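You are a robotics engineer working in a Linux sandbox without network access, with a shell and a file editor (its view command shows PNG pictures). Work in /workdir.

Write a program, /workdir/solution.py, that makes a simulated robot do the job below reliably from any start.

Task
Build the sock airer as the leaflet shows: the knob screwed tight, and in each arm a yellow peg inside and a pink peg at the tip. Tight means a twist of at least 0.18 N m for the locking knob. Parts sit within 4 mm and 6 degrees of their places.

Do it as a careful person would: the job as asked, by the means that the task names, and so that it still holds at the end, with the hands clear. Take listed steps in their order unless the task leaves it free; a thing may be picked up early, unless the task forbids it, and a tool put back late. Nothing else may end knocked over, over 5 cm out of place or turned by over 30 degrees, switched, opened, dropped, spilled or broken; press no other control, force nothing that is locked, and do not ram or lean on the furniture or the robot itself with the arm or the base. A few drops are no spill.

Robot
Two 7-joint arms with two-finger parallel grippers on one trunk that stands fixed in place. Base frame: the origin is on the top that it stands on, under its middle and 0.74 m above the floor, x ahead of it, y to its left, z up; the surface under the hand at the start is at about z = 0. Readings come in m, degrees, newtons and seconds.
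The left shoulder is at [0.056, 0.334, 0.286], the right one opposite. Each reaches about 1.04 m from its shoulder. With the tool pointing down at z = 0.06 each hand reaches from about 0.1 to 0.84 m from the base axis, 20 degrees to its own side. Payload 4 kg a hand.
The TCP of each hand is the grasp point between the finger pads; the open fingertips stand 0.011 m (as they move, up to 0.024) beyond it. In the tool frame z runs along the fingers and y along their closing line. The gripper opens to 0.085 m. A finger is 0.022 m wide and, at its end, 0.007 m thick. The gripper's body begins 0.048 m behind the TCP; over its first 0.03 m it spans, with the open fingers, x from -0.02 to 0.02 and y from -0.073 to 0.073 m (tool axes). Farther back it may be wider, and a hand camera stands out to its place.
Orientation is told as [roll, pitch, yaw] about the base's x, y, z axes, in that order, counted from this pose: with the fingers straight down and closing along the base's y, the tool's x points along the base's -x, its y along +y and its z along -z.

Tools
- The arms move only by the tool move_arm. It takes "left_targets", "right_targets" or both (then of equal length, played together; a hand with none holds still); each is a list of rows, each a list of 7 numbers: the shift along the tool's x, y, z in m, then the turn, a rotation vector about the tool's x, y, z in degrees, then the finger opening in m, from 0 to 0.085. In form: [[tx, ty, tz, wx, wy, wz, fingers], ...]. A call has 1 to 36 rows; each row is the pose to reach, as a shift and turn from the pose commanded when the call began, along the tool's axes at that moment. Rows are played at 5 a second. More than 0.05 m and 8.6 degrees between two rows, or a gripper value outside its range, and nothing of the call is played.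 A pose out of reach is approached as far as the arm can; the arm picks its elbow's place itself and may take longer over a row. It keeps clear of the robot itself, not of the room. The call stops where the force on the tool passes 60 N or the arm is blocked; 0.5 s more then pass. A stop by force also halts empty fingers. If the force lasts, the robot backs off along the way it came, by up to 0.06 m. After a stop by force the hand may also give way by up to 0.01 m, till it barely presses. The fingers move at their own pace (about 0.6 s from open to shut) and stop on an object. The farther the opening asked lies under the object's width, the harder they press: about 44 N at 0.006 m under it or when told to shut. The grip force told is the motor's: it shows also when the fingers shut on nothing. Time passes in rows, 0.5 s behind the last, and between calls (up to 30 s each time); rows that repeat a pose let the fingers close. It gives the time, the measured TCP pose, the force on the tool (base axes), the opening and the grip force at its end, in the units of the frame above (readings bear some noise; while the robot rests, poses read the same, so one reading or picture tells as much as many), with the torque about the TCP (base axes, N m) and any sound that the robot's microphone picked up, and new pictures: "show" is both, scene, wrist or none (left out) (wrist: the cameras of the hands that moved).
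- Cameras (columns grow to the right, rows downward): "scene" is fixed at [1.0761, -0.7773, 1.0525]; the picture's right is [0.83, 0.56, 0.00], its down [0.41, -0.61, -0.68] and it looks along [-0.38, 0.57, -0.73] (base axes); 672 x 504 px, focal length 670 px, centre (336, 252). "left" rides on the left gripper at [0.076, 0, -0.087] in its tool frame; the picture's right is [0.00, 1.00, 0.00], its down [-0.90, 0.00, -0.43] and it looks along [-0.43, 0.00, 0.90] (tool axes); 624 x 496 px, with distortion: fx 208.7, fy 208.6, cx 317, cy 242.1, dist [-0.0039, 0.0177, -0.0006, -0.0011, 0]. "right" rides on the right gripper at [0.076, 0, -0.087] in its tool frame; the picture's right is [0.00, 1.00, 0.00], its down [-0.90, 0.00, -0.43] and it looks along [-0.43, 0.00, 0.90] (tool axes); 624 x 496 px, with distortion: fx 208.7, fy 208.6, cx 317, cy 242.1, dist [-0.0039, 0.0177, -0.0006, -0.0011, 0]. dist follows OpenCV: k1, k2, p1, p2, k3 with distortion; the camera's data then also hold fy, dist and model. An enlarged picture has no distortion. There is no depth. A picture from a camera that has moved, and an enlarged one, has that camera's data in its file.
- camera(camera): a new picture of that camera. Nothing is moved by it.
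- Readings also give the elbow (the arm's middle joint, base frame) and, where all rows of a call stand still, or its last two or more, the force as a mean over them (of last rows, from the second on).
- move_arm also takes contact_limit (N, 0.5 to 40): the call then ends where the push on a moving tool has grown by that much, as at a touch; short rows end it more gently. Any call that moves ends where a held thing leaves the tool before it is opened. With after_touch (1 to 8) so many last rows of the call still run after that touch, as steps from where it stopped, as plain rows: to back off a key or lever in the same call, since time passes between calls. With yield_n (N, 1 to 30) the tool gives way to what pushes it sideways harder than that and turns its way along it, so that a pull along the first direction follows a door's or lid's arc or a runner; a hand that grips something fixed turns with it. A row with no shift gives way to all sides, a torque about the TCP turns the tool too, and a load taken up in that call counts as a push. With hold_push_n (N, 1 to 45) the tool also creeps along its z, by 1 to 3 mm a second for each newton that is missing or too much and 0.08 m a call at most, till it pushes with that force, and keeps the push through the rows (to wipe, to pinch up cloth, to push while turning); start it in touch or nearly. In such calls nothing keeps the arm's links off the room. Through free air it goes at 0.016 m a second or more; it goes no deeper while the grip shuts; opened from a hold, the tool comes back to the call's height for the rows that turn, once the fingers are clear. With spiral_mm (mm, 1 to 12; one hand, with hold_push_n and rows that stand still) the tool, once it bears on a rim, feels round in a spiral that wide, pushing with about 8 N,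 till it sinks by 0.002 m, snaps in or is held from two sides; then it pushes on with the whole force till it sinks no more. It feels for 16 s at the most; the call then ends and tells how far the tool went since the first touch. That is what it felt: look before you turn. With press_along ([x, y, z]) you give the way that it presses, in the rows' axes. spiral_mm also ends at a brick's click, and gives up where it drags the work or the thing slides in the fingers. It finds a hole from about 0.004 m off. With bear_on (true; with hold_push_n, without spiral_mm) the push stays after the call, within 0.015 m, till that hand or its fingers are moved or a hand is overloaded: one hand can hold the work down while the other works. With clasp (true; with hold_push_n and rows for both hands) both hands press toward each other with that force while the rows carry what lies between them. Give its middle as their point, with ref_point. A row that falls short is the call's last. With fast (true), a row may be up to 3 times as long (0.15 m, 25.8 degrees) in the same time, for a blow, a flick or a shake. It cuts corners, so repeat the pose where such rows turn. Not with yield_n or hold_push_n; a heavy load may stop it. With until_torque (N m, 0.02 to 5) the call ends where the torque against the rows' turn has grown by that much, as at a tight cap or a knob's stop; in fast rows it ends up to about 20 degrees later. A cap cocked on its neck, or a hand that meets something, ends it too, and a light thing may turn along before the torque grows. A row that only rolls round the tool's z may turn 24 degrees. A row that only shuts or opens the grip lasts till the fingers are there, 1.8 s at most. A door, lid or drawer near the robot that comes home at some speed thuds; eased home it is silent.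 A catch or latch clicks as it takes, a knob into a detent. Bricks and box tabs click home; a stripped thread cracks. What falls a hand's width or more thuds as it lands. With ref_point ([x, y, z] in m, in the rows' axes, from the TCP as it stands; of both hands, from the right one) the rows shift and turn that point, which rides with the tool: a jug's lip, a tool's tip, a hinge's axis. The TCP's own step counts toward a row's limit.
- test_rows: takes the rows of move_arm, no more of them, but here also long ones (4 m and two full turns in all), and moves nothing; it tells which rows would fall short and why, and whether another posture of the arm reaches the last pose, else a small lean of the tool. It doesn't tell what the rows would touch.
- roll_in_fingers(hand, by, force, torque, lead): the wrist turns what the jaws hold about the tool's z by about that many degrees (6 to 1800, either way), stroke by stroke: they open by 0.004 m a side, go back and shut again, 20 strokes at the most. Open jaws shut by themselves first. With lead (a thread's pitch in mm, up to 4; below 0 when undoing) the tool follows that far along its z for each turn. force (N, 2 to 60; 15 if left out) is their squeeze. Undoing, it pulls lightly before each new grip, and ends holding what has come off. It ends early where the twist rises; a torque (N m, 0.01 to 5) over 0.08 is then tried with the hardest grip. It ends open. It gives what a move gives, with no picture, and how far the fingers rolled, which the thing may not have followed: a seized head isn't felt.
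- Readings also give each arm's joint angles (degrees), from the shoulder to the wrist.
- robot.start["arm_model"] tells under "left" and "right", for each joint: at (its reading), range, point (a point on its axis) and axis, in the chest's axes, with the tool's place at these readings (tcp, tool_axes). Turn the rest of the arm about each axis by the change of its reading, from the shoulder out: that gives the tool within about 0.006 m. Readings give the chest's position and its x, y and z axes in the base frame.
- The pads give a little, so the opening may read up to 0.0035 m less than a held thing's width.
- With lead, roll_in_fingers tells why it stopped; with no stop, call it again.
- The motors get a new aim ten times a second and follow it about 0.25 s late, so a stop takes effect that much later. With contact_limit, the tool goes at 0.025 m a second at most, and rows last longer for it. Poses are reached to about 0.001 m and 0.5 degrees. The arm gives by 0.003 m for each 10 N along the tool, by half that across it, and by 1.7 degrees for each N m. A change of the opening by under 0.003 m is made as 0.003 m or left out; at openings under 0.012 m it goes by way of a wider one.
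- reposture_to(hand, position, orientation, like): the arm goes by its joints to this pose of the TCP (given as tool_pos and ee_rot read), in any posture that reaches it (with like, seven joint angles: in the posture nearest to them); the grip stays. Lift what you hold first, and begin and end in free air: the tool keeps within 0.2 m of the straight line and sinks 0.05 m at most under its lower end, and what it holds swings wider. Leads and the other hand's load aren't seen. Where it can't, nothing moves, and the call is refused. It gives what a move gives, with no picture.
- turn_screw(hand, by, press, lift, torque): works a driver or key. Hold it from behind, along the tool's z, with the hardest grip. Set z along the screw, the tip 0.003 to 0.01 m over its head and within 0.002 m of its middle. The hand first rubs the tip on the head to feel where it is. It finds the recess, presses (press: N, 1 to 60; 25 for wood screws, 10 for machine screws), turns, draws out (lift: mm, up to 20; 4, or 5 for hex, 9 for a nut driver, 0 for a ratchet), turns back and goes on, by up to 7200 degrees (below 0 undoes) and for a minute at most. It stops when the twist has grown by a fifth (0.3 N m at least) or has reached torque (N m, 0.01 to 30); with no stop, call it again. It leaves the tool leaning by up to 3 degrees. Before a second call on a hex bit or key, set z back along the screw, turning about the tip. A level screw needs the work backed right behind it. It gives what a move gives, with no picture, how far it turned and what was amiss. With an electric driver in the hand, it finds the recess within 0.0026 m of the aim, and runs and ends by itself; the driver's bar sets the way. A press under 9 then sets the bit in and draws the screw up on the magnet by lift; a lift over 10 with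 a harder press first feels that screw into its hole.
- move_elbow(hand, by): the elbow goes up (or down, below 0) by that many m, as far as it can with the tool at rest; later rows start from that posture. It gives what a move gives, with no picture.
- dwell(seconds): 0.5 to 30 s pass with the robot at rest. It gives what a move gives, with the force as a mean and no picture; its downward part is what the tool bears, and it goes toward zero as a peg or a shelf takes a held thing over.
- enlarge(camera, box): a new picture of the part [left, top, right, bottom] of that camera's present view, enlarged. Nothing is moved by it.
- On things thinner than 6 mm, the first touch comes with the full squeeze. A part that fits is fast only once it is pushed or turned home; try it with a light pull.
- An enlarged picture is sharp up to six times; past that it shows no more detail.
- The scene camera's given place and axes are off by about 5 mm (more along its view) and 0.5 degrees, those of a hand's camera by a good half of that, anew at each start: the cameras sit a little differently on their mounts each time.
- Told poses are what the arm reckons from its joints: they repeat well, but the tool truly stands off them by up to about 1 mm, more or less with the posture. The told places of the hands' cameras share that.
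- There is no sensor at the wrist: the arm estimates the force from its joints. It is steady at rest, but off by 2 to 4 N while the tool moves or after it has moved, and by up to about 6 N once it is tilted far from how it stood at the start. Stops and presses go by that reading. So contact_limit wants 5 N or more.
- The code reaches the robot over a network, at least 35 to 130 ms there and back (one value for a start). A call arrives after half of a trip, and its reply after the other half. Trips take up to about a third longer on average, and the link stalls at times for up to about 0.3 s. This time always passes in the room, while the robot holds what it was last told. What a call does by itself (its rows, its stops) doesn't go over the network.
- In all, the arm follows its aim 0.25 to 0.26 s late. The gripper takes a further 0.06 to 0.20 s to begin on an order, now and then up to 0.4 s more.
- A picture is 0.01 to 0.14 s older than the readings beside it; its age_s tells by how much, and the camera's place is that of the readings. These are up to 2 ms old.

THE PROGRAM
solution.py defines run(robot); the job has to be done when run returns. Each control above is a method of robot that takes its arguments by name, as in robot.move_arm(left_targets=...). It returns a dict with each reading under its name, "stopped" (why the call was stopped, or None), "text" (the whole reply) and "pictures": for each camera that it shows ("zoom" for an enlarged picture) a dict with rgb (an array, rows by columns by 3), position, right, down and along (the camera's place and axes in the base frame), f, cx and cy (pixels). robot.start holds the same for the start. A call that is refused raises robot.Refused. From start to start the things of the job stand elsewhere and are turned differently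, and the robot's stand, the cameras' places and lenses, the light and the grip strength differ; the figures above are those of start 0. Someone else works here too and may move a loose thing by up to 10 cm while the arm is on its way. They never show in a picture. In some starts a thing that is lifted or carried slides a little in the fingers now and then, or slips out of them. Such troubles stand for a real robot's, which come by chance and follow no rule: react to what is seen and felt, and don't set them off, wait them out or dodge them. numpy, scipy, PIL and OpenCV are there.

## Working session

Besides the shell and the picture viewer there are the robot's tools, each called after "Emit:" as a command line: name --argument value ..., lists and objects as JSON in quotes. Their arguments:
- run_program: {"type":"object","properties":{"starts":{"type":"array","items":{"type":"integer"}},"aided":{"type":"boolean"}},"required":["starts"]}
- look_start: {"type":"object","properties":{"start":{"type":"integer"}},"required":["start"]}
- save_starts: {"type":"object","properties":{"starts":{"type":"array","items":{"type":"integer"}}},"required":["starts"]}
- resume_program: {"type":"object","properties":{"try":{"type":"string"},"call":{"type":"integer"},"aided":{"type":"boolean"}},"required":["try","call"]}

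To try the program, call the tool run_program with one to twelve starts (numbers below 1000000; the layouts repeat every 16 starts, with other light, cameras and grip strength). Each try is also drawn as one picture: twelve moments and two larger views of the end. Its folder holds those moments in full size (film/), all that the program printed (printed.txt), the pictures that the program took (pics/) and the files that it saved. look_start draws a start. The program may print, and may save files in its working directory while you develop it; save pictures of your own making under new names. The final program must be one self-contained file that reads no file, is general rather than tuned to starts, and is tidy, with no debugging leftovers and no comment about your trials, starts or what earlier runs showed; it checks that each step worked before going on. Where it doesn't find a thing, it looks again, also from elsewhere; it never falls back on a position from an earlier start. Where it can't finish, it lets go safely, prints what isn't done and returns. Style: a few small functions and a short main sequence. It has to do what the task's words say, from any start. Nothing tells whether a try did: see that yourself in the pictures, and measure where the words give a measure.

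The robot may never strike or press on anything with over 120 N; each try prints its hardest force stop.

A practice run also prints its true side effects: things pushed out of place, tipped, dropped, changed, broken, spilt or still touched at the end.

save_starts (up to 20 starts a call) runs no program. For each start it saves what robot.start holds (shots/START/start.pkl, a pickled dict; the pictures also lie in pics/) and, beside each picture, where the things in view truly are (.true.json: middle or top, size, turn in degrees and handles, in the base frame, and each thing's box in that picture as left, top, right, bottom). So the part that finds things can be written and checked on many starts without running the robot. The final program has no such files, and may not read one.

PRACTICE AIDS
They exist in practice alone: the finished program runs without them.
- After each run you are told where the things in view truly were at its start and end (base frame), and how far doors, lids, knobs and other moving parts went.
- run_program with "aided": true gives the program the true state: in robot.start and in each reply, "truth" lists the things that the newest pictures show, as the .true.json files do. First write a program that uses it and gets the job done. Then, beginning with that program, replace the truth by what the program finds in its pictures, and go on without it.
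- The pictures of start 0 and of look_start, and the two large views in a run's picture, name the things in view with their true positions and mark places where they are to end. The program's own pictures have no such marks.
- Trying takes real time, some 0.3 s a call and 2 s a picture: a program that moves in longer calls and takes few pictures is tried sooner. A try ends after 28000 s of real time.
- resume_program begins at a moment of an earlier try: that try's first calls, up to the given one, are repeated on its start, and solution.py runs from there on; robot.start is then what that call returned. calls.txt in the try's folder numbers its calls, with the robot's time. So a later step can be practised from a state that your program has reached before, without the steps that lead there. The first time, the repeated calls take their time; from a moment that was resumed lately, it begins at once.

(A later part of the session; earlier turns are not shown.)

```bash
cd /workdir && cat src/40_hand.py src/45_parts.py src/50_search.py
```

```text
# ---------------------------------------------------------------- hands

OPEN = 85
CAMERA = pose((0.076, 0, -0.087), np.c_[Y, unit([-0.903, 0, -0.43]), unit([-0.43, 0, 0.903])])


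class Trouble(Exception):
    """A step did not go as planned."""


def back(T, distance):
    """The tool pose drawn back along the fingers."""
    return shifted(T, -distance * T[:3, 2])


def straight(A, B, step=0.045):
    """Rows on the straight way from pose A to pose B, without A."""
    length, angle = gap(A, B)
    count = max(1, int(np.ceil(max(length / step, angle / 8.2))))
    return [nudged(A, difference(B, A) * k / count) for k in range(1, count + 1)]


def swings(A, B):
    """Two ways from pose A to pose B that turn about the vertical, one each way round."""
    D = B[:3, :3] @ A[:3, :3].T
    yaw = np.degrees(np.arctan2(D[1, 0] - D[0, 1], D[0, 0] + D[1, 1]))
    rest = difference(pose(B[:3, 3], turn(Z, -yaw) @ B[:3, :3]), A)
    for angle in np.radians([yaw, yaw - np.copysign(360, yaw)]):
        count = 1 + int(max(np.linalg.norm(rest[:3]) / 0.04, np.hypot(angle, np.linalg.norm(rest[3:])) / 0.135))
        yield [nudged(nudged(A, rest * s), np.r_[0, 0, 0, 0, 0, angle * s]) for s in np.linspace(0, 1, count + 1)]


class Hand:
    """One arm with its gripper and its camera. Openings are in mm."""

    def __init__(self, robot, readings, side):
        self.robot, self.readings, self.side = robot, readings, side
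        self.kinematics, self.lens = Kinematics(robot.start, side), robot.start["pictures"][side]
        self.column = Body(COLUMN, pose(self.kinematics.shoulder * [1, 1, 0]))
        self.mount, self.asked, self.other = np.eye(4), OPEN, None
        self.held, self.hold = None, None

    def call(self, control, **arguments):
        reply = getattr(self.robot, control)(**arguments)
        self.readings.update(reply)
        if self.held:
            self.held.T = self.T @ self.hold
        return reply

    def read(self, name):
        return np.array(self.readings[f"{self.side}_{name}"], float)

    @property
    def T(self):
        return pose(self.read("tool_pos"), Rotation.from_euler("xyz", self.read("ee_rot"), True).as_matrix() @ DOWN)

    @property
    def opening(self):
        return int(np.clip(round(float(self.read("opening")) / MM), 0, OPEN))

    def limbs(self, q):
        """The forearm and the upper arm in a posture."""
        joints = self.kinematics.forward(q[None])[1][0]
        shoulder, elbow, wrist = self.kinematics.shoulder, joints[3], joints[5]
        return [Body(FOREARM, pointing(elbow, wrist - elbow)), Body(UPPER_ARM, pointing(shoulder, elbow - shoulder))]

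    @property
    def bodies(self):
        return [Body(gripper(self.opening), self.T), *self.limbs(self.read("joint angles")), self.column]

    def lookout(self, inward=-30, pitch=0):
        """A high pose ahead of the shoulder, turned toward the other hand by so many degrees."""
        ahead = turn(Z, inward if self.side == "right" else -inward)
        return pose(self.column.T[:3, 3] + ahead @ [0.42 + pitch / 500, 0, 0.36], ahead @ turn(Z, 180) @ DOWN @ turn(Y, pitch))

    @cached_property
    def parked_bodies(self):
        return [Body(gripper(OPEN), self.lookout()), *self.limbs(self.postures([self.lookout()])[0]), self.column]

    def take(self, part):
        """From now on the part rides with the tool, where it is now."""
        self.held, self.hold = part, inverse(self.T) @ part.T

    def play(self, poses, opening=None, **options):
        """Moves through the poses; gives the reason if the robot stopped on the way."""
        self.asked = self.asked if opening is None else min(opening, OPEN)
        for first in range(0, len(poses), 36):
            rows = [[*map(float, np.r_[D[:3, 3], np.degrees(rotvec(D[:3, :3]))]), self.asked * MM]
                    for D in inverse(self.T) @ np.array(poses[first:first + 36])]
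            stopped = self.call("move_arm", **{f"{self.side}_targets": rows}, **options)["stopped"]
            if self.held and self.opening < 4:
                raise Trouble("the part slipped out of the fingers")
            if stopped:
                return stopped
        return None

    def line(self, T, step=0.045, **options):
        return self.play(straight(self.T, T, step), **options)

    def trim(self, T):
        """Goes to a pose nearby and takes out the small error that a move leaves."""
        for _ in range(3):
            length, angle = gap(T, self.T)
            if length < 0.35 * MM and angle < 0.3:
                break
            self.line(T)

    def fingers(self, opening):
        self.play([self.T], opening)

    def postures(self, poses):
        """Postures that reach the first pose and go on to the others, the easiest first."""
        swivels = np.array([0.0, -20, 20, -40, 40, -65, 65])
        T = np.repeat(poses[0][None], len(swivels), axis=0)
        first = q = self.kinematics.solve(T, swivels)
        margin = self.kinematics.margin(q, T)
        for following in poses[1:]:
            q = self.kinematics.settle(q, T := np.repeat(following[None], len(q), axis=0), 4)
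            margin = np.minimum(margin, self.kinematics.margin(q, T))
        return [first[i] for i in np.argsort(np.abs(swivels) / 4 - np.minimum(margin, 20)) if margin[i] > 5]

    def room(self, T, q, obstacles, limit):
        """How far the arm and what it holds keep from the obstacles in a pose and posture."""
        moving = [Body(gripper(max(self.opening, self.asked)), T)] + ([self.held.at(T @ self.hold)] if self.held else [])
        return min(*(clearance(body, [*obstacles, self.column], limit) for body in moving),
                   *(clearance(body, obstacles, limit) for body in self.limbs(q)))

    def routes(self, goal):
        """Rows to the goal, over the things on the table or else direct, with the wrist kept in reach."""
        start, stretch = self.T, self.kinematics.stretch
        ends = stretch(np.array([start, goal]))
        for lead, height in itertools.product((0, 0.1), (0.23, 0.32, 0.42, 0.0)):
            first, last = (back(T, lead * (T[2, 3] < 0.2)) for T in (start, goal))
            for swing in swings(*(shifted(T, Z * max(0, height - T[2, 3])) for T in (first, last))):
                way = [start]
                for T in (first, *self.kinematics.within(np.array(swing), min(0.3, *ends), max(0.69, *ends)), last):
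                    if min(np.dot(gap(T, end), (1, MM)) for end in (way[-1], goal)) > 0.002:
                        way.append(T)
                yield [T for A, B in zip(way, [*way[1:], goal]) for T in straight(A, B)]

    def route(self, goal, obstacles, onward):
        """The first route on which the joints stay in range and nothing is touched, or None."""
        begin = self.read("joint angles")
        allowed = self.room(self.T, begin, obstacles, 0.012)
        for rows in self.routes(goal):
            poses = rows + [T for A, B in zip([goal, *onward], onward) for T in straight(A, B)]
            postures = [begin]
            for T in poses:
                postures.append(self.kinematics.settle(postures[-1][None], T[None], 2)[0])
            margins = self.kinematics.margin(np.array(postures), np.array([self.T, *poses]))
            if margins[1:].min() < min(3, margins[0] - 1) or np.abs(np.diff(postures, axis=0)).max() > 30:
                continue
            least = min(allowed, self.room(goal, postures[len(rows)], obstacles, 0.012)) - 0.002
            if all(self.room(T, q, obstacles, 0.012) > max(least, min(0, allowed - 0.002)) for T, q in zip(rows, postures[1:])):
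                return rows
        return None

    def travel(self, goal, things, opening=None, onward=()):
        """Goes to a pose in free air, in a posture from which the onward poses can be reached."""
        obstacles = [thing for thing in things if thing is not self.held] + self.other.bodies
        self.asked = self.asked if opening is None else min(opening, OPEN)
        rows = self.route(goal, obstacles, onward)
        if rows is None:
            self.change_posture(goal, obstacles, onward)
            rows = self.route(goal, obstacles, onward)
        if rows is None or self.play(rows) or gap(self.T, goal)[0] > 0.005:
            raise Trouble(f"the {self.side} hand found no way to its goal")

    def change_posture(self, goal, obstacles, onward):
        """Goes by the joints, high over the table, to a posture that suits the goal."""
        def high(T):
            return self.kinematics.within(shifted(T, Z * max(0, 0.36 - T[2, 3]))[None], 0.33, 0.66)[0]

        self.play(self.route(high(self.T), obstacles, ()) or [])
        above = high(goal)
        for q in self.postures([above, goal, *onward]):
            if self.room(above, q, obstacles, 0.02) > 0.015:
                try:
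                    self.call("reposture_to", hand=self.side, position=above[:3, 3].tolist(), like=q.tolist(),
                              orientation=Rotation.from_matrix(above[:3, :3] @ DOWN).as_euler("xyz", True).tolist())
                    return
                except self.robot.Refused:
                    continue

    def look(self, point=None, radius=1.0):
        """A picture of the surroundings of a point, or of all that the camera sees."""
        x, y, depth = Z if point is None else apply(inverse(self.T @ CAMERA @ self.mount), point)
        size, scale = np.array(self.lens["rgb"].shape[1::-1]), self.lens["f"] / max(depth, 0.02)
        half = size / size[1] * np.clip(np.inf if point is None else radius * scale, size[1] / 12, size[1] / 2)
        centre = np.clip([x * scale + self.lens["cx"], y * scale + self.lens["cy"]], half, size - half)
        reply = self.call("enlarge", camera=self.side, box=[int(v) for v in np.r_[centre - half, centre + half]])
        return View(reply["pictures"]["zoom"], self.mount, self.bodies[:1] + self.other.bodies)

    def vantages(self, point, distance, things):
        """Tool poses from which the camera sees a point clear of the fingers, the handiest first."""
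        poses = []
        for yaw, pitch in itertools.product(range(0, 360, 30), (0, -25, 20, -45)):
            R = turn(Z, yaw) @ DOWN @ turn(Y, pitch)
            poses.append(pose(point - R @ (distance * unit([-0.2, 0, 1]) + CAMERA[:3, 3]), R))
        poses = np.array(poses)
        cost = self.kinematics.strain(poses) + [gap(T, self.T)[1] / 60 for T in poses]
        obstacles = [thing for thing in things if thing is not self.held] + self.other.bodies
        for i in np.argsort(cost)[:np.isfinite(cost).sum()]:
            if any(self.room(poses[i], q, obstacles, 0.02) > 0.015 for q in self.postures([poses[i]])[:2]):
                yield poses[i]
# ---------------------------------------------------------------- parts, their grips and their seats

Grasp = namedtuple("Grasp", "T width cost family")
Offset = namedtuple("Offset", "aside above angle spin")
Site = namedtuple("Site", "centre across up half_across half_up width cost")


class Kind:
    """One kind of part. Spins are the turns that leave it the same; entry is how far it goes in, in mm."""

    def __init__(self, name, solid, colour, count, spins, entry, sites):
        self.name, self.solid, self.colour, self.count, self.sites = name, solid, colour, count, sites
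        self.spins, self.entry = [upright((0, 0, 0), 360 * k / spins) for k in range(spins)], entry * MM

    @cached_property
    def grasps(self):
        """Tool poses in the part's frame: all round each pair of faces, with the pads at several depths."""
        result = []
        for number, site in enumerate(self.sites):
            face = np.array([a * site.half_across * site.across + b * site.half_up * site.up
                             for a, b in itertools.product(np.linspace(-0.9, 0.9, 10), repeat=2)])
            closing = np.cross(site.across, site.up)
            for angle, y in itertools.product(range(0, 360, 15), (1, -1)):
                z = turn(closing, angle) @ -site.up
                R = np.c_[np.cross(y * closing, z), y * closing, z]
                for aside, depth in itertools.product((0, -7, 7), (-1, 1.5, 3.5, 5.5, 8, 12)):
                    covered = np.mean((np.abs(face @ R[:, 0] - aside) < 11) & (face @ z < depth))
                    tcp = (site.centre + R @ [aside, 0, depth - fingertip(site.width)]) * MM
                    if covered > 0.28:
                        cost = site.cost + 4 * (1 - covered) ** 2 + 0.1 * abs(aside) + 0.02 * abs(depth - 5.5)
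                        result.append(Grasp(pose(tcp, R), round(site.width), cost, (number, angle, y)))
        return result

    @cached_property
    def grasp_table(self):
        return np.array([g.T for g in self.grasps]), np.array([g.cost for g in self.grasps])


def around(count, z, half_across, half_up, width, cost=0.0):
    """Gripping sites across a part's upright axis, in evenly spread directions."""
    return [Site(Z * z, turn(Z, 180 * k / count) @ Y, Z, half_across, half_up, width, cost) for k in range(count)]


PEG_SITES = [Site(Z * 7.5, X, Z, 9.5, 6.5, 12, 0), Site(Z * 7.5, Y, Z, 5, 6.5, 21, 0.2),
             Site(Z * -16, X, Z, 6.5, 8, 8, 0.6), Site(Z * -16, Y, Z, 4, 8, 13, 0.6)]
ARM_SITES = [Site(np.array([x, 0, 5]), X, Z, 11, 5, 19, cost) for x, cost in ((47, 0), (68, 0.8), (90, 1.6))] + [
    Site(np.array([x, 0, 5]), X, Y, 11, 9, 10, cost) for x, cost in ((22, 0.4), (47, 0), (70, 0.3), (94, 0.6))]

HUBS = Kind("hub", HUB, "blue", 1, 6, 25.8, around(3, 17, 8, 9, 61.5))
ARMS = Kind("arm", ARM, None, 6, 1, 21, ARM_SITES)
KNOBS = Kind("locking knob", KNOB, "blue", 1, 12, 6, around(6, 15, 3, 7, 33) + around(6, 2, 3, 2, 54, 1.5))
YELLOW_PEGS = Kind("yellow peg", PEG, "yellow", 6, 2, 33, PEG_SITES)
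PINK_PEGS = Kind("pink peg", PEG, "pink", 6, 2, 33, PEG_SITES)
KINDS = [HUBS, ARMS, KNOBS, YELLOW_PEGS, PINK_PEGS]


class Part(Body):
    def __init__(self, kind, T):
        super().__init__(kind.solid, T, kind.colour)
        self.kind = kind


class Seat:
    """A place for a part on the body that takes it: a position in mm and a turn, in that body's frame."""

    def __init__(self, kind, holder, position, yaw=0.0):
        self.kind, self.holder, self.part = kind, holder, None
        self.place = upright((0, 0, 0), yaw) @ pose(np.array(position) * MM)

    @property
    def T(self):
        T = self.holder.T @ self.place
        return upright(T[:3, 3], yaw_of(T))

    def offset(self, T):
        """How a part at a pose stands to the seat: metres aside, metres above, degrees turned, and the nearest spin."""
        spin = min(self.kind.spins, key=lambda spin: gap(T, self.T @ spin)[1])
        shift = T[:3, 3] - self.T[:3, 3]
        return Offset(np.linalg.norm(shift[:2]), shift[2], tilt_of(T) if self.kind is KNOBS else gap(T, self.T @ spin)[1], spin)
# ---------------------------------------------------------------- searching pictures for things

def outline(corners, step, closed=True):
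    """For each side of a counter-clockwise polygon in mm: points along it, and the way that it faces."""
    corners = np.array(corners, float)[:, :2]
    return [(np.linspace(a, b, 2 * int(np.ceil(np.linalg.norm(b - a) / step)) + 1)[1::2] * MM,
             np.degrees(np.arctan2(a[0] - b[0], b[1] - a[1])))
            for a, b in zip(corners, np.roll(corners, -1, axis=0)[:None if closed else -1])]


class Chart:
    """The views laid flat at one height: for 24 directions, how surely the tone falls that way in each cell."""

    def __init__(self, views, blocking, z, centre, half, cell, slack):
        x, y = (np.arange(c - h, c + h, cell) for c, h in zip(centre, half))
        self.cell, self.grid = cell, np.stack(np.broadcast_arrays(x[:, None], y, z), axis=2)
        total, weight = np.zeros((24, len(x), len(y)), np.float32), np.full((len(x), len(y)), 1e-3, np.float32)
        for view in views:
            uv = view.project(self.grid)
            free = view.shows(uv) * (1 - sample(view.cover([*view.hands, *blocking], 0.004).astype(np.float32), uv))
            free *= unit(view.eye - self.grid)[..., 2] ** 3
            tone = sample(view.tone, uv)
            fall = -cv2.Sobel(tone, -1, 0, 1) / 8, -cv2.Sobel(tone, -1, 1, 0) / 8
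            size = np.hypot(*fall) + 1e-6
            sure = size ** 2 / (size ** 2 + 0.05 ** 2)
            for k, angle in enumerate(np.radians(np.arange(0, 360, 15), dtype=np.float32)):
                aligned = ramp((fall[0] * np.cos(angle) + fall[1] * np.sin(angle)) / size, 0.88, 0.97)
                total[k] += free * cv2.dilate(sure * aligned, np.ones((slack, slack)))
            weight += free
        self.edges = total / weight

    def matches(self, sides, yaws, apart, count):
        """The places and turns at which an outline fits best, as (score, pose)."""
        pad = int(max(np.linalg.norm(points, axis=1).max() for points, _ in sides) / self.cell) + 2
        edges, (rows, columns) = np.pad(self.edges, ((0, 0), (pad, pad), (pad, pad))), self.edges.shape[1:]
        best, turned = np.zeros((2, rows, columns), np.float32)
        for yaw in yaws:
            score = 0
            for points, facing in sides:
                layer = edges[round((facing + yaw) / 15) % 24]
                cells = np.rint(points @ turn(Z, yaw)[:2, :2].T / self.cell).astype(int) + pad
                score = score + np.sqrt(sum(layer[i:i + rows, j:j + columns] for i, j in cells) / len(cells))
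            turned[score > best] = yaw
            best = np.maximum(best, score)
        smooth, found = cv2.GaussianBlur(best, (0, 0), 1.2), []
        for _ in range(count):
            at = np.unravel_index(smooth.argmax(), smooth.shape)
            found.append((best[at] / len(sides), upright(self.grid[at] * [1, 1, 0], turned[at])))
            smooth[np.linalg.norm(self.grid - self.grid[at], axis=2) < apart] = 0
        return found


Fixture = namedtuple("Fixture", "solid sides yaws flips")
FIXTURES = {
    "leaflet": Fixture(LEAFLET, outline([(-20, -212), (0, -210), (0, -70), (0, 70), (0, 210), (-20, 212)], 16, False),
                       range(-100, 101, 2), [0]),
    "stand": Fixture(STAND, outline(lathe((80, 0)), 30), [0], [0]),
    "peg tray": Fixture(PEG_TRAY, outline(rect(-138.5, 138.5, 113.5, 0), 25), range(0, 180, 2), [0, 180]),
    "arm tray": Fixture(ARM_TRAY, outline(rect(-148.5, 148.5, 98.5, 0), 25), range(0, 180, 2), [0, 180]),
}


def standing(mm, degrees):
    """Stiffness of the prior on a thing that stands on the table."""
    return spring((mm, mm, 0.5), (0.1, 0.1, degrees))


def find_fixture(fixture, chart, views, others):
    """The best fit of a fixture among the places where the chart shows its outline."""
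    starts = [T @ upright((0, 0, 0), flip) for _, T in chart.matches(fixture.sides, fixture.yaws, 0.03, 3)
              for flip in fixture.flips]
    return best_fit(Body(fixture.solid, starts[0]), starts, views, others, standing(10, 5), 6.0)


BAR_SIDES = outline([(-56, -8), (0, -8), (56, -8), (56, 8), (0, 8), (-56, 8)], 8)
UPRIGHT = np.array([turn(Z, yaw) for yaw in range(0, 180, 4)])
ATTITUDES = np.array([turn(Z, yaw) @ turn(Y, pitch) @ turn(Z, roll) for pitch in range(0, 181, 15)
                      for yaw in range(0, 360 if pitch % 180 else 1, 15) for roll in range(0, 180, 15)])


def blobs(view, colour, known):
    """The patches of a colour that no known body explains, each as its pixels, with their area in mm2."""
    bridge = np.ones((1 + 2 * round(0.002 * view.f),) * 2)
    mask = (cv2.morphologyEx(view.tint(colour), cv2.MORPH_CLOSE, bridge) > 0.5) & ~view.cover([*view.hands, *known], 0.002)
    labels, _ = ndimage.label(mask)
    patches = [np.c_[x, y] for y, x in ndimage.value_indices(labels, ignore_value=0).values()]
    return [(uv, len(uv) / view.pixels_per_mm(view.ground(uv.mean(axis=0), 0.03)) ** 2) for uv in patches]


def sightings(kind, view, known, centre):
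    """Rough poses at which a wide view may show a part of this kind, the likeliest first."""
    if kind.colour:
        least, most = (25, 2500) if kind.solid is PEG else (500, 12000)
        spots = [view.ground(uv.mean(axis=0), 0.03) for uv, area in blobs(view, kind.colour, known) if least < area < most]
        spots = sorted(spots, key=lambda spot: np.linalg.norm(spot - centre))
        return [pose(spot) for spot in spots if np.linalg.norm(spot - centre) < 0.35]
    chart = Chart([view], known, 0.025, centre[:2], (0.3, 0.3), 0.0025, 5)
    return [shifted(T, Z * 0.025) for score, T in chart.matches(BAR_SIDES, range(0, 180, 3), 0.025, 10) if score > 0.6]


def along_ray(view, point, z):
    return view.ground(view.project(point), z)


def bar_guesses(view, rough, others):
    """Poses of an arm that is seen as a light bar: the best for either end first and for each face up."""
    lies = [*itertools.product((-30, 0, 30), (-25, 0, 25), [0.02]), (0, 0, 0.009), (0, 0, 0.033), (0, -12, 0.02), (0, 12, 0.02)]
    for end, face in itertools.product((0, 180), (0, 90, 180, 270)):
        slid = []
        for (roll, pitch, z), yaw in itertools.product(lies, (-4, 0, 4)):
            R = rough[:3, :3] @ turn(Z, end + yaw) @ turn(Y, pitch) @ turn(X, face + roll)
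            slid += slide(Body(ARM, pose(along_ray(view, rough[:3, 3], z), R) @ pose((-0.0504, 0, -0.005))), view, others, 12.5)
        yield from (found.T for found in sorted(slid, key=lambda found: -found.evidence)[:3])


def patch_at(view, colour, point, others):
    """The pixels of the patch of a colour that lies at a point."""
    patches = [uv for uv, area in blobs(view, colour, [body for body in others if body.colour == colour]) if area > 20]
    return min(patches, key=lambda uv: np.linalg.norm(uv - view.project(point), axis=1).min() - 0.1 * np.sqrt(len(uv)),
               default=np.zeros((0, 2)))


def patch_guesses(kind, view, patch, attitudes, count):
    """Poses of a part, in some of the given attitudes, whose outline would be like that of a patch."""
    sight = pointing(view.eye, view.rays(patch.mean(axis=0)))
    angles = np.radians(np.arange(0, 360, 15))
    ways = np.c_[np.cos(angles), np.sin(angles)]
    rays = view.rays(patch) @ sight[:3, :3]
    seen = ((rays[:, :2] / rays[:, 2:]) @ ways.T).max(axis=0)
    corners = kind.solid.corners[ConvexHull(kind.solid.corners).vertices] - kind.solid.middle
    turned = corners @ attitudes.transpose(0, 2, 1)
    model = (turned @ (sight[:3, :2] @ ways.T)).max(axis=1)
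    resting = (0.004 - turned[..., 2].min(axis=1) - view.eye[2]) / sight[2, 2]
    distance = np.minimum(model.mean(axis=1) / seen.mean(), resting + 0.004)
    misfit = seen * distance[:, None] - model
    shift = misfit @ ways / (len(ways) / 2)
    misfit = np.sqrt(np.mean((misfit - shift @ ways.T) ** 2, axis=1)) + 0.01 * np.abs(resting - distance)
    for _ in range(count):
        i = misfit.argmin()
        yield pose(apply(sight, np.r_[shift[i], distance[i]]), attitudes[i]) @ pose(-kind.solid.middle)
        for spin in kind.spins:
            misfit[np.einsum("nij,ij->n", attitudes, attitudes[i] @ spin[:3, :3]) > 1 + 2 * np.cos(np.radians(22))] = np.inf


def resting_fit(part, view, others):
    """Fits a loose part, and again at the distance from the camera at which it rests on what lies beneath."""
    part = part.at(fit(part, [view], others, spring((4, 4, 8), 12, view.T[:3, :3]), 2.0).T)
    ray = unit(part.middle - view.eye) * MM
    depth = min(range(-9, 10), key=lambda d: abs(clearance(part.at(shifted(part.T, d * ray)), others, 0.01)) / MM + 0.3 * abs(d))
    return fit(part.at(shifted(part.T, depth * ray)), [view], others, spring((4, 4, 1), 6, view.T[:3, :3]), 1.5)


def slot_fits(peg, view, others):
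    """The fit of a peg in the slot of the peg holder that it is seen at, if there is one."""
    head = along_ray(view, peg.T[:3, 3], (HOLDER_TOP + 8) * MM)
    slots = [tray.T @ upright(np.r_[slot, HOLDER_TOP] * MM, 90) for tray in others if tray.solid is PEG_TRAY for slot in SLOTS]
    return [refit(peg.at(T), view, others, spring((3, 3, 0.3), (1, 1, 5)), 5)
            for T in slots if np.linalg.norm(head - apply(T, Z * 0.008)) < 0.01]


def identify(kind, view, rough, others):
    """The best fit of a part of this kind to what an enlarged view shows at a rough place."""
    def covered(found):
        return np.mean(hidden(view.ground(patch[::7], -0.02), view.eye, [part.at(found.T)], 0.7 * MM)) if kind.colour else 1

    def worth(found):
        sunk = clearance(part.at(found.T), others, 0) < -0.004
        return found.evidence * covered(found) ** 3 * (1.3 if tilt_of(found.T) < 6 else 1) * (0.3 if sunk else 1)

    part = Part(kind, rough)
    if kind.colour:
        patch = patch_at(view, kind.colour, rough[:3, 3], others)
        for found in slot_fits(part, view, others) if len(patch) and kind.solid is PEG else ():
            if found.score > 0.42 and covered(found) > 0.9:
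                return found
        starts = [T for attitudes, count in ((UPRIGHT, 2), (ATTITUDES, 12)) if len(patch)
                  for T in patch_guesses(kind, view, patch, attitudes, count)]
    else:
        starts = bar_guesses(view, rough, others)
    return max((resting_fit(part.at(T), view, others) for T in starts), key=worth, default=Fit(rough, 0.0, 0.0))
```

```bash
cd /workdir && cat src/60_plan.py src/70_room.py; echo ------; cat exp/dbg.py exp/s2.py tmp/t8.py tmp/t9.py
```

```text
# ---------------------------------------------------------------- planning grips

HOVER, TIGHTEST, ROOMY = 0.06, 0.7 * MM, 4 * MM
Fingers = namedtuple("Fingers", "cost opening")
Pickup = namedtuple("Pickup", "cost part hand grasp opening rise")
Delivery = namedtuple("Delivery", "cost seat spin opening short")
Handover = namedtuple("Handover", "cost grasp opening release place")


def cheapest(bounds, option_at):
    """The cheapest option that holds up, given an array of lower bounds on the options' costs."""
    best = None
    for flat in np.argsort(bounds, axis=None):
        index = np.unravel_index(flat, bounds.shape)
        if bounds[index] >= (best.cost if best else np.inf):
            break
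        option = option_at(*index)
        if option and (best is None or option.cost < best.cost):
            best = option
    return best


def finger_room(T, width, part, others, spares=(14, 9, 5)):
    """The opening at which the fingers best get to a grip on a part and away again, if there is one."""
    def least(opening, bodies, distances):
        return min(clearance(Body(gripper(min(opening, OPEN)), back(T, d)), bodies, ROOMY) for d in distances)

    shut, way, options = least(width, others, [0]), (0, 0.008, 0.018, 0.035, HOVER), []
    for spare in spares if shut > TIGHTEST and least(width + 2, [part], [0]) > 0.2 * MM else ():
        room = min(shut, least(width + spare, others, way))
        if room > TIGHTEST and least(width + spare, [part], way[1:4]) > TIGHTEST:
            options.append(Fingers(3 * ramp(-room, -ROOMY, -TIGHTEST) + ramp(-spare, -14, -5) ** 2 * 2, width + spare))
            if room == shut:
                break
    return min(options, default=None)


def way_out(T, width, part, others):
    """How far a gripped part has to rise before the hand can draw back with it; None if it is stuck."""
    hold, loose = inverse(T) @ part.T, [body for body in others if isinstance(body, Part)]
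    touching = min(0, clearance(part, loose, 0)) - 0.5 * MM
    for rise in (0.04, 0.012):
        rising = [shifted(T, Z * rise * share) for share in (0.15, 0.4, 1)]
        drawing = [back(rising[-1], HOVER * share) for share in (0.15, 0.4, 1)]
        if (all(clearance(part.at(P @ hold), loose, 0) > touching for P in rising)
                and all(clearance(part.at(P @ hold), others, ROOMY) > TIGHTEST for P in drawing)
                and all(clearance(Body(gripper(width), P), others, ROOMY) > TIGHTEST for P in rising + drawing)):
            return rise
    return None


def limbs_clear(hand, poses, others):
    """The limbs in the first posture that goes through the poses and keeps them off the others, or None."""
    for q in hand.postures(poses)[:3]:
        limbs = hand.limbs(q)
        if all(clearance(limb, others, 0.02) > 0.015 for limb in limbs):
            return limbs
    return None


def turning_cost(T, poses):
    """A small cost for how far the tool has to turn from a pose to each of some others."""
    return np.arccos(np.clip((np.einsum("ij,nij->n", T[:3, :3], poses[:, :3, :3]) - 1) / 2, -1, 1)) / 6


class Planner:
    """Chooses how parts of one kind get from where they lie to the free seats, the farthest seat first."""

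    def __init__(self, room, kind, seats):
        self.room, self.kind = room, kind
        source = np.mean([part.middle for part in room.lying(kind)] or [room.stand.middle], axis=0)
        shoulder = min((hand.kinematics.shoulder for hand in room.hands), key=lambda s: np.linalg.norm(s - source))
        seats = sorted(seats, key=lambda seat: -np.linalg.norm(seat.T[:3, 3] - shoulder))
        self.targets = [(seat, spin, 0.8 * rank) for rank, seat in enumerate(seats) for spin in kind.spins]
        self.deliveries = {}

    def obstacles(self, hand, part):
        return [*self.room.besides(part), *hand.other.parked_bodies, hand.column]

    def delivery_bounds(self, hand, grips):
        """For tool poses in the part's frame, a lower bound on the cost of bringing it to each target."""
        return np.array([hand.kinematics.strain(seat.T @ spin @ grips) + rank for seat, spin, rank in self.targets]).T

    def delivery_to(self, hand, part, grip, width, seat, spin, cost=0.0):
        """How a part held in a grip goes into a seat: all the way or, a peg, nearly so."""
        others = self.obstacles(hand, part)
        for short in (0, 0.009) if part.solid is PEG else (0,):
            placed = part.at(shifted(seat.T @ spin, Z * short))
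            T = placed.T @ grip
            fingers = finger_room(T, width, placed, others)
            if (fingers and all(clearance(Body(gripper(width), shifted(T, Z * z)), others, ROOMY) > TIGHTEST for z in (0.015, 0.035))
                    and limbs_clear(hand, [shifted(T, Z * 0.07), T, back(T, HOVER)], others)):
                return Delivery(cost + fingers.cost + 300 * short, seat, spin, fingers.opening, short)
        return None

    def delivery(self, hand, part, grip, width):
        """The best way into any seat for a part held in a grip, if there is one."""
        bounds = self.delivery_bounds(hand, grip[None])[0]
        return cheapest(bounds, lambda i: self.delivery_to(hand, part, grip, width, *self.targets[i][:2], bounds[i]))

    def grasp_delivery(self, hand, part, index):
        if (hand, index) not in self.deliveries:
            grasp = self.kind.grasps[index]
            self.deliveries[hand, index] = self.delivery(hand, part, grasp.T, grasp.width)
        return self.deliveries[hand, index]

    def meeting(self, giver, part, given, taken):
        """A pose of the part high over the table at which both hands reach their grips on it."""
        apart = unit(taken[:3, 2] - given[:3, 2])
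        between = unit(np.cross(apart, np.cross(taken[:3, 2] + given[:3, 2] + 0.01 * given[:3, 0], apart)))
        across = Y * np.sign(giver.kinematics.shoulder[1])
        R = np.c_[across, -Z, np.cross(across, -Z)] @ np.array([apart, between, np.cross(apart, between)])
        things = self.room.besides(part)
        for pitch, x, yaw, z in itertools.product((0, -30, 30, -60, 60), (0.5, 0.42), (0, -25, 25), (0.27, 0.36)):
            place = pose((x, 0, z), turn(Z, yaw) @ turn(Y, pitch) @ R) @ pose(-(given[:3, 3] + taken[:3, 3]) / 2)
            bodies = []
            for hand, T in ((giver, place @ given), (giver.other, place @ taken)):
                limbs = limbs_clear(hand, [back(T, HOVER), T], things + bodies)
                if limbs is None or clearance(Body(gripper(OPEN), T), things, 0.04) < 0.03:
                    break
                bodies += [*limbs, Body(gripper(OPEN), T)]
            else:
                return place
        return None

    def handover(self, giver, part, given, width):
        """How the other hand takes over a part that is held in a grip, in a way that suits a seat."""
        def option_at(index):
            grasp, aloft = self.kind.grasps[index], part.at(pose(Z))
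            G, T = aloft.T @ given, aloft.T @ grasp.T
            taking = finger_room(T, grasp.width, aloft, [Body(gripper(width), G)], (20, 14))
            giving = taking and finger_room(G, width, aloft, [Body(gripper(grasp.width), T)], (14, 9))
            delivery = giving and self.grasp_delivery(giver.other, part, index)
            place = self.meeting(giver, part, given, grasp.T) if delivery else None
            if place is not None:
                return Handover(grasp.cost + taking.cost + giving.cost + delivery.cost, grasp, taking.opening, giving.opening, place)
            return None

        grips, costs = self.kind.grasp_table
        bounds = costs + self.delivery_bounds(giver.other, grips).min(axis=1)
        crowded = (grips[:, :3, 2] @ given[:3, 2] > 0.6) | (np.linalg.norm(grips[:, :3, 3] - given[:3, 3], axis=1) < 0.02)
        bounds[crowded] = np.inf
        bounds[bounds > np.sort(bounds)[min(250, len(bounds) - 1)]] = np.inf
        return cheapest(bounds + 0.7, option_at)

    def pickup(self, parts, stay=None):
        """The best grip on any of the parts; stay is a hand that hovers over one and should go on from there."""
        grips, costs = self.kind.grasp_table
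        hands = self.room.hands
        reaching = np.array([[costs + hand.kinematics.strain(part.T @ grips) + 0.5 * (hand is not self.room.busy)
                              + turning_cost(hand.T, part.T @ grips) * (40 if hand is stay else 1) + 4 * (stay is hand.other)
                              for hand in hands] for part in parts])

        @lru_cache(maxsize=None)
        def lifting(p, h, g):
            part, hand, grasp = parts[p], hands[h], self.kind.grasps[g]
            T, others = part.T @ grasp.T, self.obstacles(hand, part)
            fingers = finger_room(T, grasp.width, part, others)
            rise = fingers and way_out(T, grasp.width, part, others)
            if rise and limbs_clear(hand, [back(T, HOVER), T, back(shifted(T, Z * rise), HOVER)], others):
                return Pickup(reaching[p, h, g] + fingers.cost, part, hand, grasp, fingers.opening, rise)
            return None

        def direct(p, h, g):
            onward = lifting(p, h, g) and self.grasp_delivery(hands[h], parts[p], g)
            return onward and lifting(p, h, g)._replace(cost=lifting(p, h, g).cost + onward.cost)

        def passed(p, h, g):
            grasp = self.kind.grasps[g]
            if not lifting(p, h, g) or (p, h, grasp.family) in tried:
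                return None
            tried.add((p, h, grasp.family))
            onward = self.handover(hands[h], parts[p], grasp.T, grasp.width)
            return onward and lifting(p, h, g)._replace(cost=lifting(p, h, g).cost + onward.cost + 4)

        tried = set()
        best = cheapest(reaching + [self.delivery_bounds(hand, grips).min(axis=1) for hand in hands], direct)
        if best is None or best.cost > 9:
            bounds = reaching + 7
            other = cheapest(np.where(bounds < (best.cost if best else np.inf), bounds, np.inf), passed)
            best = min(filter(None, (best, other)), key=lambda option: option.cost, default=None)
        return best
# ---------------------------------------------------------------- what stands where

def credible(kind, found):
    return found.score > (0.42 if kind.solid is PEG else 0.6) and found.seen > 35


class Room:
    """The hands, and the things on the table as they were last seen."""

    def __init__(self, robot):
        readings = dict(robot.start)
        self.hands = left, right = Hand(robot, readings, "left"), Hand(robot, readings, "right")
        left.other, right.other, self.busy = right, left, left
        self.fixtures, self.loose, self.seats, self.leads = {}, [], [], []

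    @property
    def stand(self):
        return self.fixtures["stand"]

    @property
    def airer(self):
        return [self.stand, *(seat.part for seat in self.seats if seat.part)]

    @property
    def things(self):
        return [*self.fixtures.values(), *self.loose, *(seat.part for seat in self.seats if seat.part)]

    def besides(self, *bodies):
        return [thing for thing in self.things if thing not in bodies]

    def lying(self, kind):
        return [part for part in self.loose if part.kind is kind]

    def fitted(self, kind):
        return [seat.part for seat in self.seats if seat.kind is kind and seat.part]

    def missing(self, kind):
        return kind.count - len(self.lying(kind)) - len(self.fitted(kind))

    def free_seats(self, kind):
        return [seat for seat in self.seats if seat.kind is kind and not seat.part]

    def seats_for(self, kind):
        """The seats that the parts fitted so far offer to a kind."""
        if kind is HUBS or kind is KNOBS:
            return [Seat(kind, self.stand, (0, 0, COLLAR_TOP if kind is HUBS else STUD_TOP - kind.entry / MM))]
        if kind is ARMS:
            return [Seat(kind, hub, (SOCKET_RADIUS, 0, HUB_HEIGHT), 60 * k) for hub in self.fitted(HUBS) for k in range(6)]
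        return [Seat(kind, arm, (INNER_HOLE if kind is YELLOW_PEGS else OUTER_HOLE, 0, BAR_HEIGHT)) for arm in self.fitted(ARMS)]

    def park(self, hand):
        if gap(hand.T, hand.lookout())[0] > 0.01:
            hand.travel(hand.lookout(), self.things)

    def go(self, hand, T, opening=None, onward=()):
        """Takes one hand to a pose, with the other out of its way."""
        self.park(hand.other)
        self.busy = hand
        hand.travel(T, self.things, opening, onward)

    def view_from_above(self, point, distance, choice=0):
        """Brings a camera over a point, from another side for each choice, and gives its hand."""
        for hand in sorted(self.hands, key=lambda hand: abs(np.linalg.norm(hand.kinematics.shoulder - point) - 0.5)):
            vantages = list(itertools.islice(hand.vantages(point, distance, self.things), 4 * choice + 1))
            if vantages:
                self.go(hand, vantages[-1], OPEN)
                return hand
        raise Trouble("no camera gets there")

    def find_fixtures(self):
        """Looks over the whole table with both hands and finds the leaflet, the stand and the trays."""
        views = []
        for stops in (((0, 0), (35, 0), (35, 25)), ((-30, 0), (15, 25), (55, 0))):
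            for hand, stop in itertools.product(self.hands, stops):
                self.go(hand, hand.lookout(*stop))
                views.append(hand.look())
            chart = Chart(views, (), 0.008, (0.45, 0), (0.48, 0.76), 0.004, 3)
            for name, fixture in FIXTURES.items():
                self.fixtures.pop(name, None)
                found = find_fixture(fixture, chart, views, self.things)
                if found.score > 0.35:
                    self.fixtures[name] = Body(fixture.solid, found.T)
            if len(self.fixtures) == len(FIXTURES):
                return
        if "stand" not in self.fixtures:
            raise Trouble("the stand is not to be seen")

    def calibrate(self, hand):
        """Measures the stand from three sides, and with it how the hand's camera sits."""
        point, views, sides = apply(self.stand.T, Z * 0.125), [], []
        for apart in (0, 100, 100, 50, 50):
            vantages = (T for T in hand.vantages(point, 0.2, self.things) if all(gap(T, B)[1] > apart for B in sides))
            if len(sides) < 3 and (T := next(vantages, None)) is not None:
                self.go(hand, T)
                sides.append(T)
                views.append(hand.look(point, 0.06))
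        self.stand.T = fit(self.stand, views, (), standing(10, 1), 6.0).T
        for _ in range(2):
            hand.mount, T = calibrate(self.stand, views, standing(10, 2))
            starts = [T @ upright((0, 0, 0), yaw) for yaw in range(-30, 30, 10)]
            self.stand.T = best_fit(self.stand, starts, views, (), standing(1, 10), 1.0).T

    def explore(self, point, kinds, choice=0):
        """Looks at the table round a point and notes the parts of these kinds that are not yet known."""
        hand = self.view_from_above(point, 0.36, choice)
        wide = hand.look()
        for tray in (body for body in self.fixtures.values() if body.solid in (PEG_TRAY, ARM_TRAY)):
            if np.linalg.norm(tray.middle - point) < 0.15:
                found = refit(tray, hand.look(tray.middle, 0.16), self.besides(tray), standing(5, 2), 8)
                tray.T = found.T if found.score > 0.35 else tray.T
        for kind in kinds:
            known = [body for body in self.things if body.solid is LEAFLET or getattr(body, "kind", None) is kind]
            for rough in sightings(kind, wide, known, point):
                if self.missing(kind):
                    self.examine(hand, kind, rough)

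    def examine(self, hand, kind, rough):
        """Takes an enlarged look at a sighting and notes the part if it is there."""
        found = identify(kind, hand.look(rough[:3, 3], kind.solid.radius + 0.018), rough, self.things)
        part = Part(kind, found.T)
        if credible(kind, found) and clearance(part, self.loose, 0) > -0.004:
            self.loose.append(part)
------
import pickle,time,sys
np.set_printoptions(precision=2,suppress=True,linewidth=200)
LOG=[]; OUT=open('trace.txt','w'); CLOCK=[0,time.time()]
def say(*a): print(f'{CLOCK[0]:6.1f}/{time.time()-CLOCK[1]:4.0f}',*a,file=OUT,flush=True)
def show6(x): return np.round(x*[1e3,1e3,1e3,57.3,57.3,57.3],1)
NAMES={id(v):k for k,v in dict(STAND=STAND,HUB=HUB,ARM=ARM,KNOB=KNOB,PEG=PEG,PEG_TRAY=PEG_TRAY,ARM_TRAY=ARM_TRAY,LEAFLET=LEAFLET,COLUMN=COLUMN,UPPER_ARM=UPPER_ARM,FOREARM=FOREARM).items()}
def pack(bodies): return [(NAMES[id(b.solid)],b.T.copy(),b.colour) for b in bodies if id(b.solid) in NAMES]
def where(T): return f"p={np.round(T[:3,3]*1e3,1)} yaw={yaw_of(T):.1f} tilt={tilt_of(T):.1f}"
def caller(n=2):
    f=sys._getframe(n); names=[]
    while f and len(names)<2:
        if f.f_code.co_name not in('inner','best_fit','refit','<genexpr>','<listcomp>','<lambda>','line','play') and not f.f_code.co_name.startswith('_'): names.append(f.f_code.co_name)
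        f=f.f_back
    return '<'.join(names)
_call=Hand.call; NCALL=[0]
def _call2(self,control,**k):
    r=_call(self,control,**k); CLOCK[0]=r.get('time',CLOCK[0]); NCALL[0]+=1
    if control!='enlarge':
        rows=k.get(self.side+'_targets',[])
        say(f"   c{NCALL[0]} {self.side[0]} {control if not rows else len(rows)} {caller()} p={np.round(self.T[:3,3]*1e3,1)} F={self.read('wrist_force')} op={self.read('opening')*1e3:.1f}",self.read('joint angles').round() if len(rows)>5 or not rows else '',(r['stopped'] or '')[:110],*[l for l in r['text'].split('\n') if l.split(':')[0] not in r and 'mean' not in l][:2])
    return r
Hand.call=_call2
_look=Hand.look
def _look2(self,point=None,radius=1.0):
    v=_look(self,point,radius); p=dict(self.readings['pictures']['zoom']); p['rgb']=cv2.imencode('.jpg',p['rgb'],[1,93,cv2.IMWRITE_JPEG_SAMPLING_FACTOR,cv2.IMWRITE_JPEG_SAMPLING_FACTOR_444])[1]
    v.entry=dict(tag=f'v{len(LOG)}',why=caller(),pic=p,mount=self.mount,side=self.side,hands=[(x.T,x.opening*MM) for x in (self,self.other)],point=point,things=pack(ROOM[0].things),bodies=[],fits=[]); LOG.append(v.entry); return v
Hand.look=_look2
DEPTH=[0]
def _wrap(name):
    fn=globals()[name]
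    def inner(body,*a,**k):
        DEPTH[0]+=1; t=time.time()
        try: f=fn(body,*a,**k)
        finally: DEPTH[0]-=1
        if not DEPTH[0]:
            views=[x for y in a for x in (y if isinstance(y,list) else [y]) if isinstance(x,View)]
            e=views[0].entry; e['bodies']+=pack([body.at(f.T)]); e['fits'].append((body.T.copy(),f.score,f.seen))
            say(f" fit {e['tag']} {caller()} {body.colour or ''}{NAMES[id(body.solid)]} {where(f.T)} score={f.score:.2f} seen={f.seen:.0f} d={show6(difference(f.T,body.T))} {time.time()-t:.1f}s")
        return f
    globals()[name]=inner
for _n in('fit','best_fit','refit'):
    if _n in globals(): _wrap(_n)
ROOM=[None]; _init=Room.__init__
def _init2(self,robot): _init(self,robot); ROOM[0]=self
Room.__init__=_init2
def save():
    room=ROOM[0]; pickle.dump(LOG,open('log.pkl','wb'))
    pickle.dump(dict(things=pack(room.things),mounts=[h.mount for h in room.hands],start={k:v for k,v in room.hands[0].robot.start.items() if k!='truth'}),open('room.pkl','wb'))
def run(robot):
    room=Room(robot)
    try:
        room.find_fixtures()
        for hand,tray,kinds in((room.hands[1],'arm tray',[ARMS]),(room.hands[0],'peg tray',[HUBS,KNOBS,YELLOW_PEGS,PINK_PEGS])):
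            room.calibrate(hand); say('mount',show6(difference(hand.mount,np.eye(4))))
            room.explore(room.fixtures[tray].middle,kinds)
        print('missing',[room.missing(k) for k in KINDS],CLOCK[0],round(time.time()-CLOCK[1]))
    finally: save()
# offline planning over the surveyed scenes
exec(open('/workdir/dev.py').read())
class Rb: pass
def scene(s):
    r=Rb(); r.start=pickle.load(open(rundir(f'012_start{s}')+'/room.pkl','rb'))['start']; room=Room(r)
    sc=pickle.load(open(f'tmp/scene{s%16}.pkl','rb'))
    room.fixtures={n.lower().replace('_',' '):Body(SOL[n],T) for n,T,_ in sc['fixed']}; room.loose=[Part(KINDS[k],T) for k,T in sc['loose']]
    return room
def lean(T): return round(np.degrees(np.arccos(-T[2,2])))
if __name__=='__main__':
  for s in map(int,sys.argv[1:]):
    room=scene(s); rep=[]; t00=time.time()
    for kind in KINDS:
        room.seats+=room.seats_for(kind)
        while (seats:=room.free_seats(kind)):
            t0=time.time(); P=Planner(room,kind,seats); p=P.pickup(room.lying(kind))
            if p is None: rep.append(f'NONE[{kind.name} {room.lying(kind)[0].middle*1e3} tilt {tilt_of(room.lying(kind)[0].T):.0f} {time.time()-t0:.0f}s]'); part=room.lying(kind)[0]; seats[0].part=part; part.T=seats[0].T; room.loose.remove(part); continue
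            hand=p.hand; d=P.delivery(hand,p.part,p.grasp.T,p.grasp.width); tag=hand.side[0]; g=p.grasp; l0=lean(p.part.T@g.T)
            if d is None or d.cost>8:
                h=P.handover(hand,p.part,g.T,g.width)
                if h: hand=hand.other; g=h.grasp; d=P.delivery(hand,p.part,g.T,g.width); tag+='>'+hand.side[0]
            dt=time.time()-t0
            rep.append(f"{kind.name[0].upper()}{tag}{p.cost:.0f}"+(f"/{l0},{lean(d.seat.T@d.spin@g.T)}" if l0+lean(d.seat.T@d.spin@g.T)>5 else '')+('s' if d.short else '')+(f'({dt:.0f}s)' if dt>3 else ''))
            room.busy=hand; p.part.T=d.seat.T@d.spin; d.seat.part=p.part; room.loose.remove(p.part)
    print(s,' '.join(rep),f'{time.time()-t00:.0f}s',flush=True)
__name__='x'
exec(open('/workdir/tmp/t8.py').read())
import cProfile,pstats,signal
room=scene(33)
def h(*a): raise KeyboardInterrupt
signal.signal(signal.SIGALRM,h); signal.alarm(40)
pr=cProfile.Profile(); pr.enable()
try:
    for kind in KINDS:
        room.seats+=room.seats_for(kind)
        while (seats:=room.free_seats(kind)):
            t0=time.time(); P=Planner(room,kind,seats); p=P.pickup(room.lying(kind)); print(kind.name,len(kind.grasps),p and (round(p.cost,1),p.hand.side,p.grasp.family,p.opening),round(time.time()-t0,1),flush=True)
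            d=P.delivery(p.hand,p.part,p.grasp.T,p.grasp.width)
            p.part.T=d.seat.T@d.spin; d.seat.part=p.part; room.loose.remove(p.part)
except KeyboardInterrupt: pass
pr.disable(); pstats.Stats(pr).sort_stats('cumtime').print_stats(16)
```

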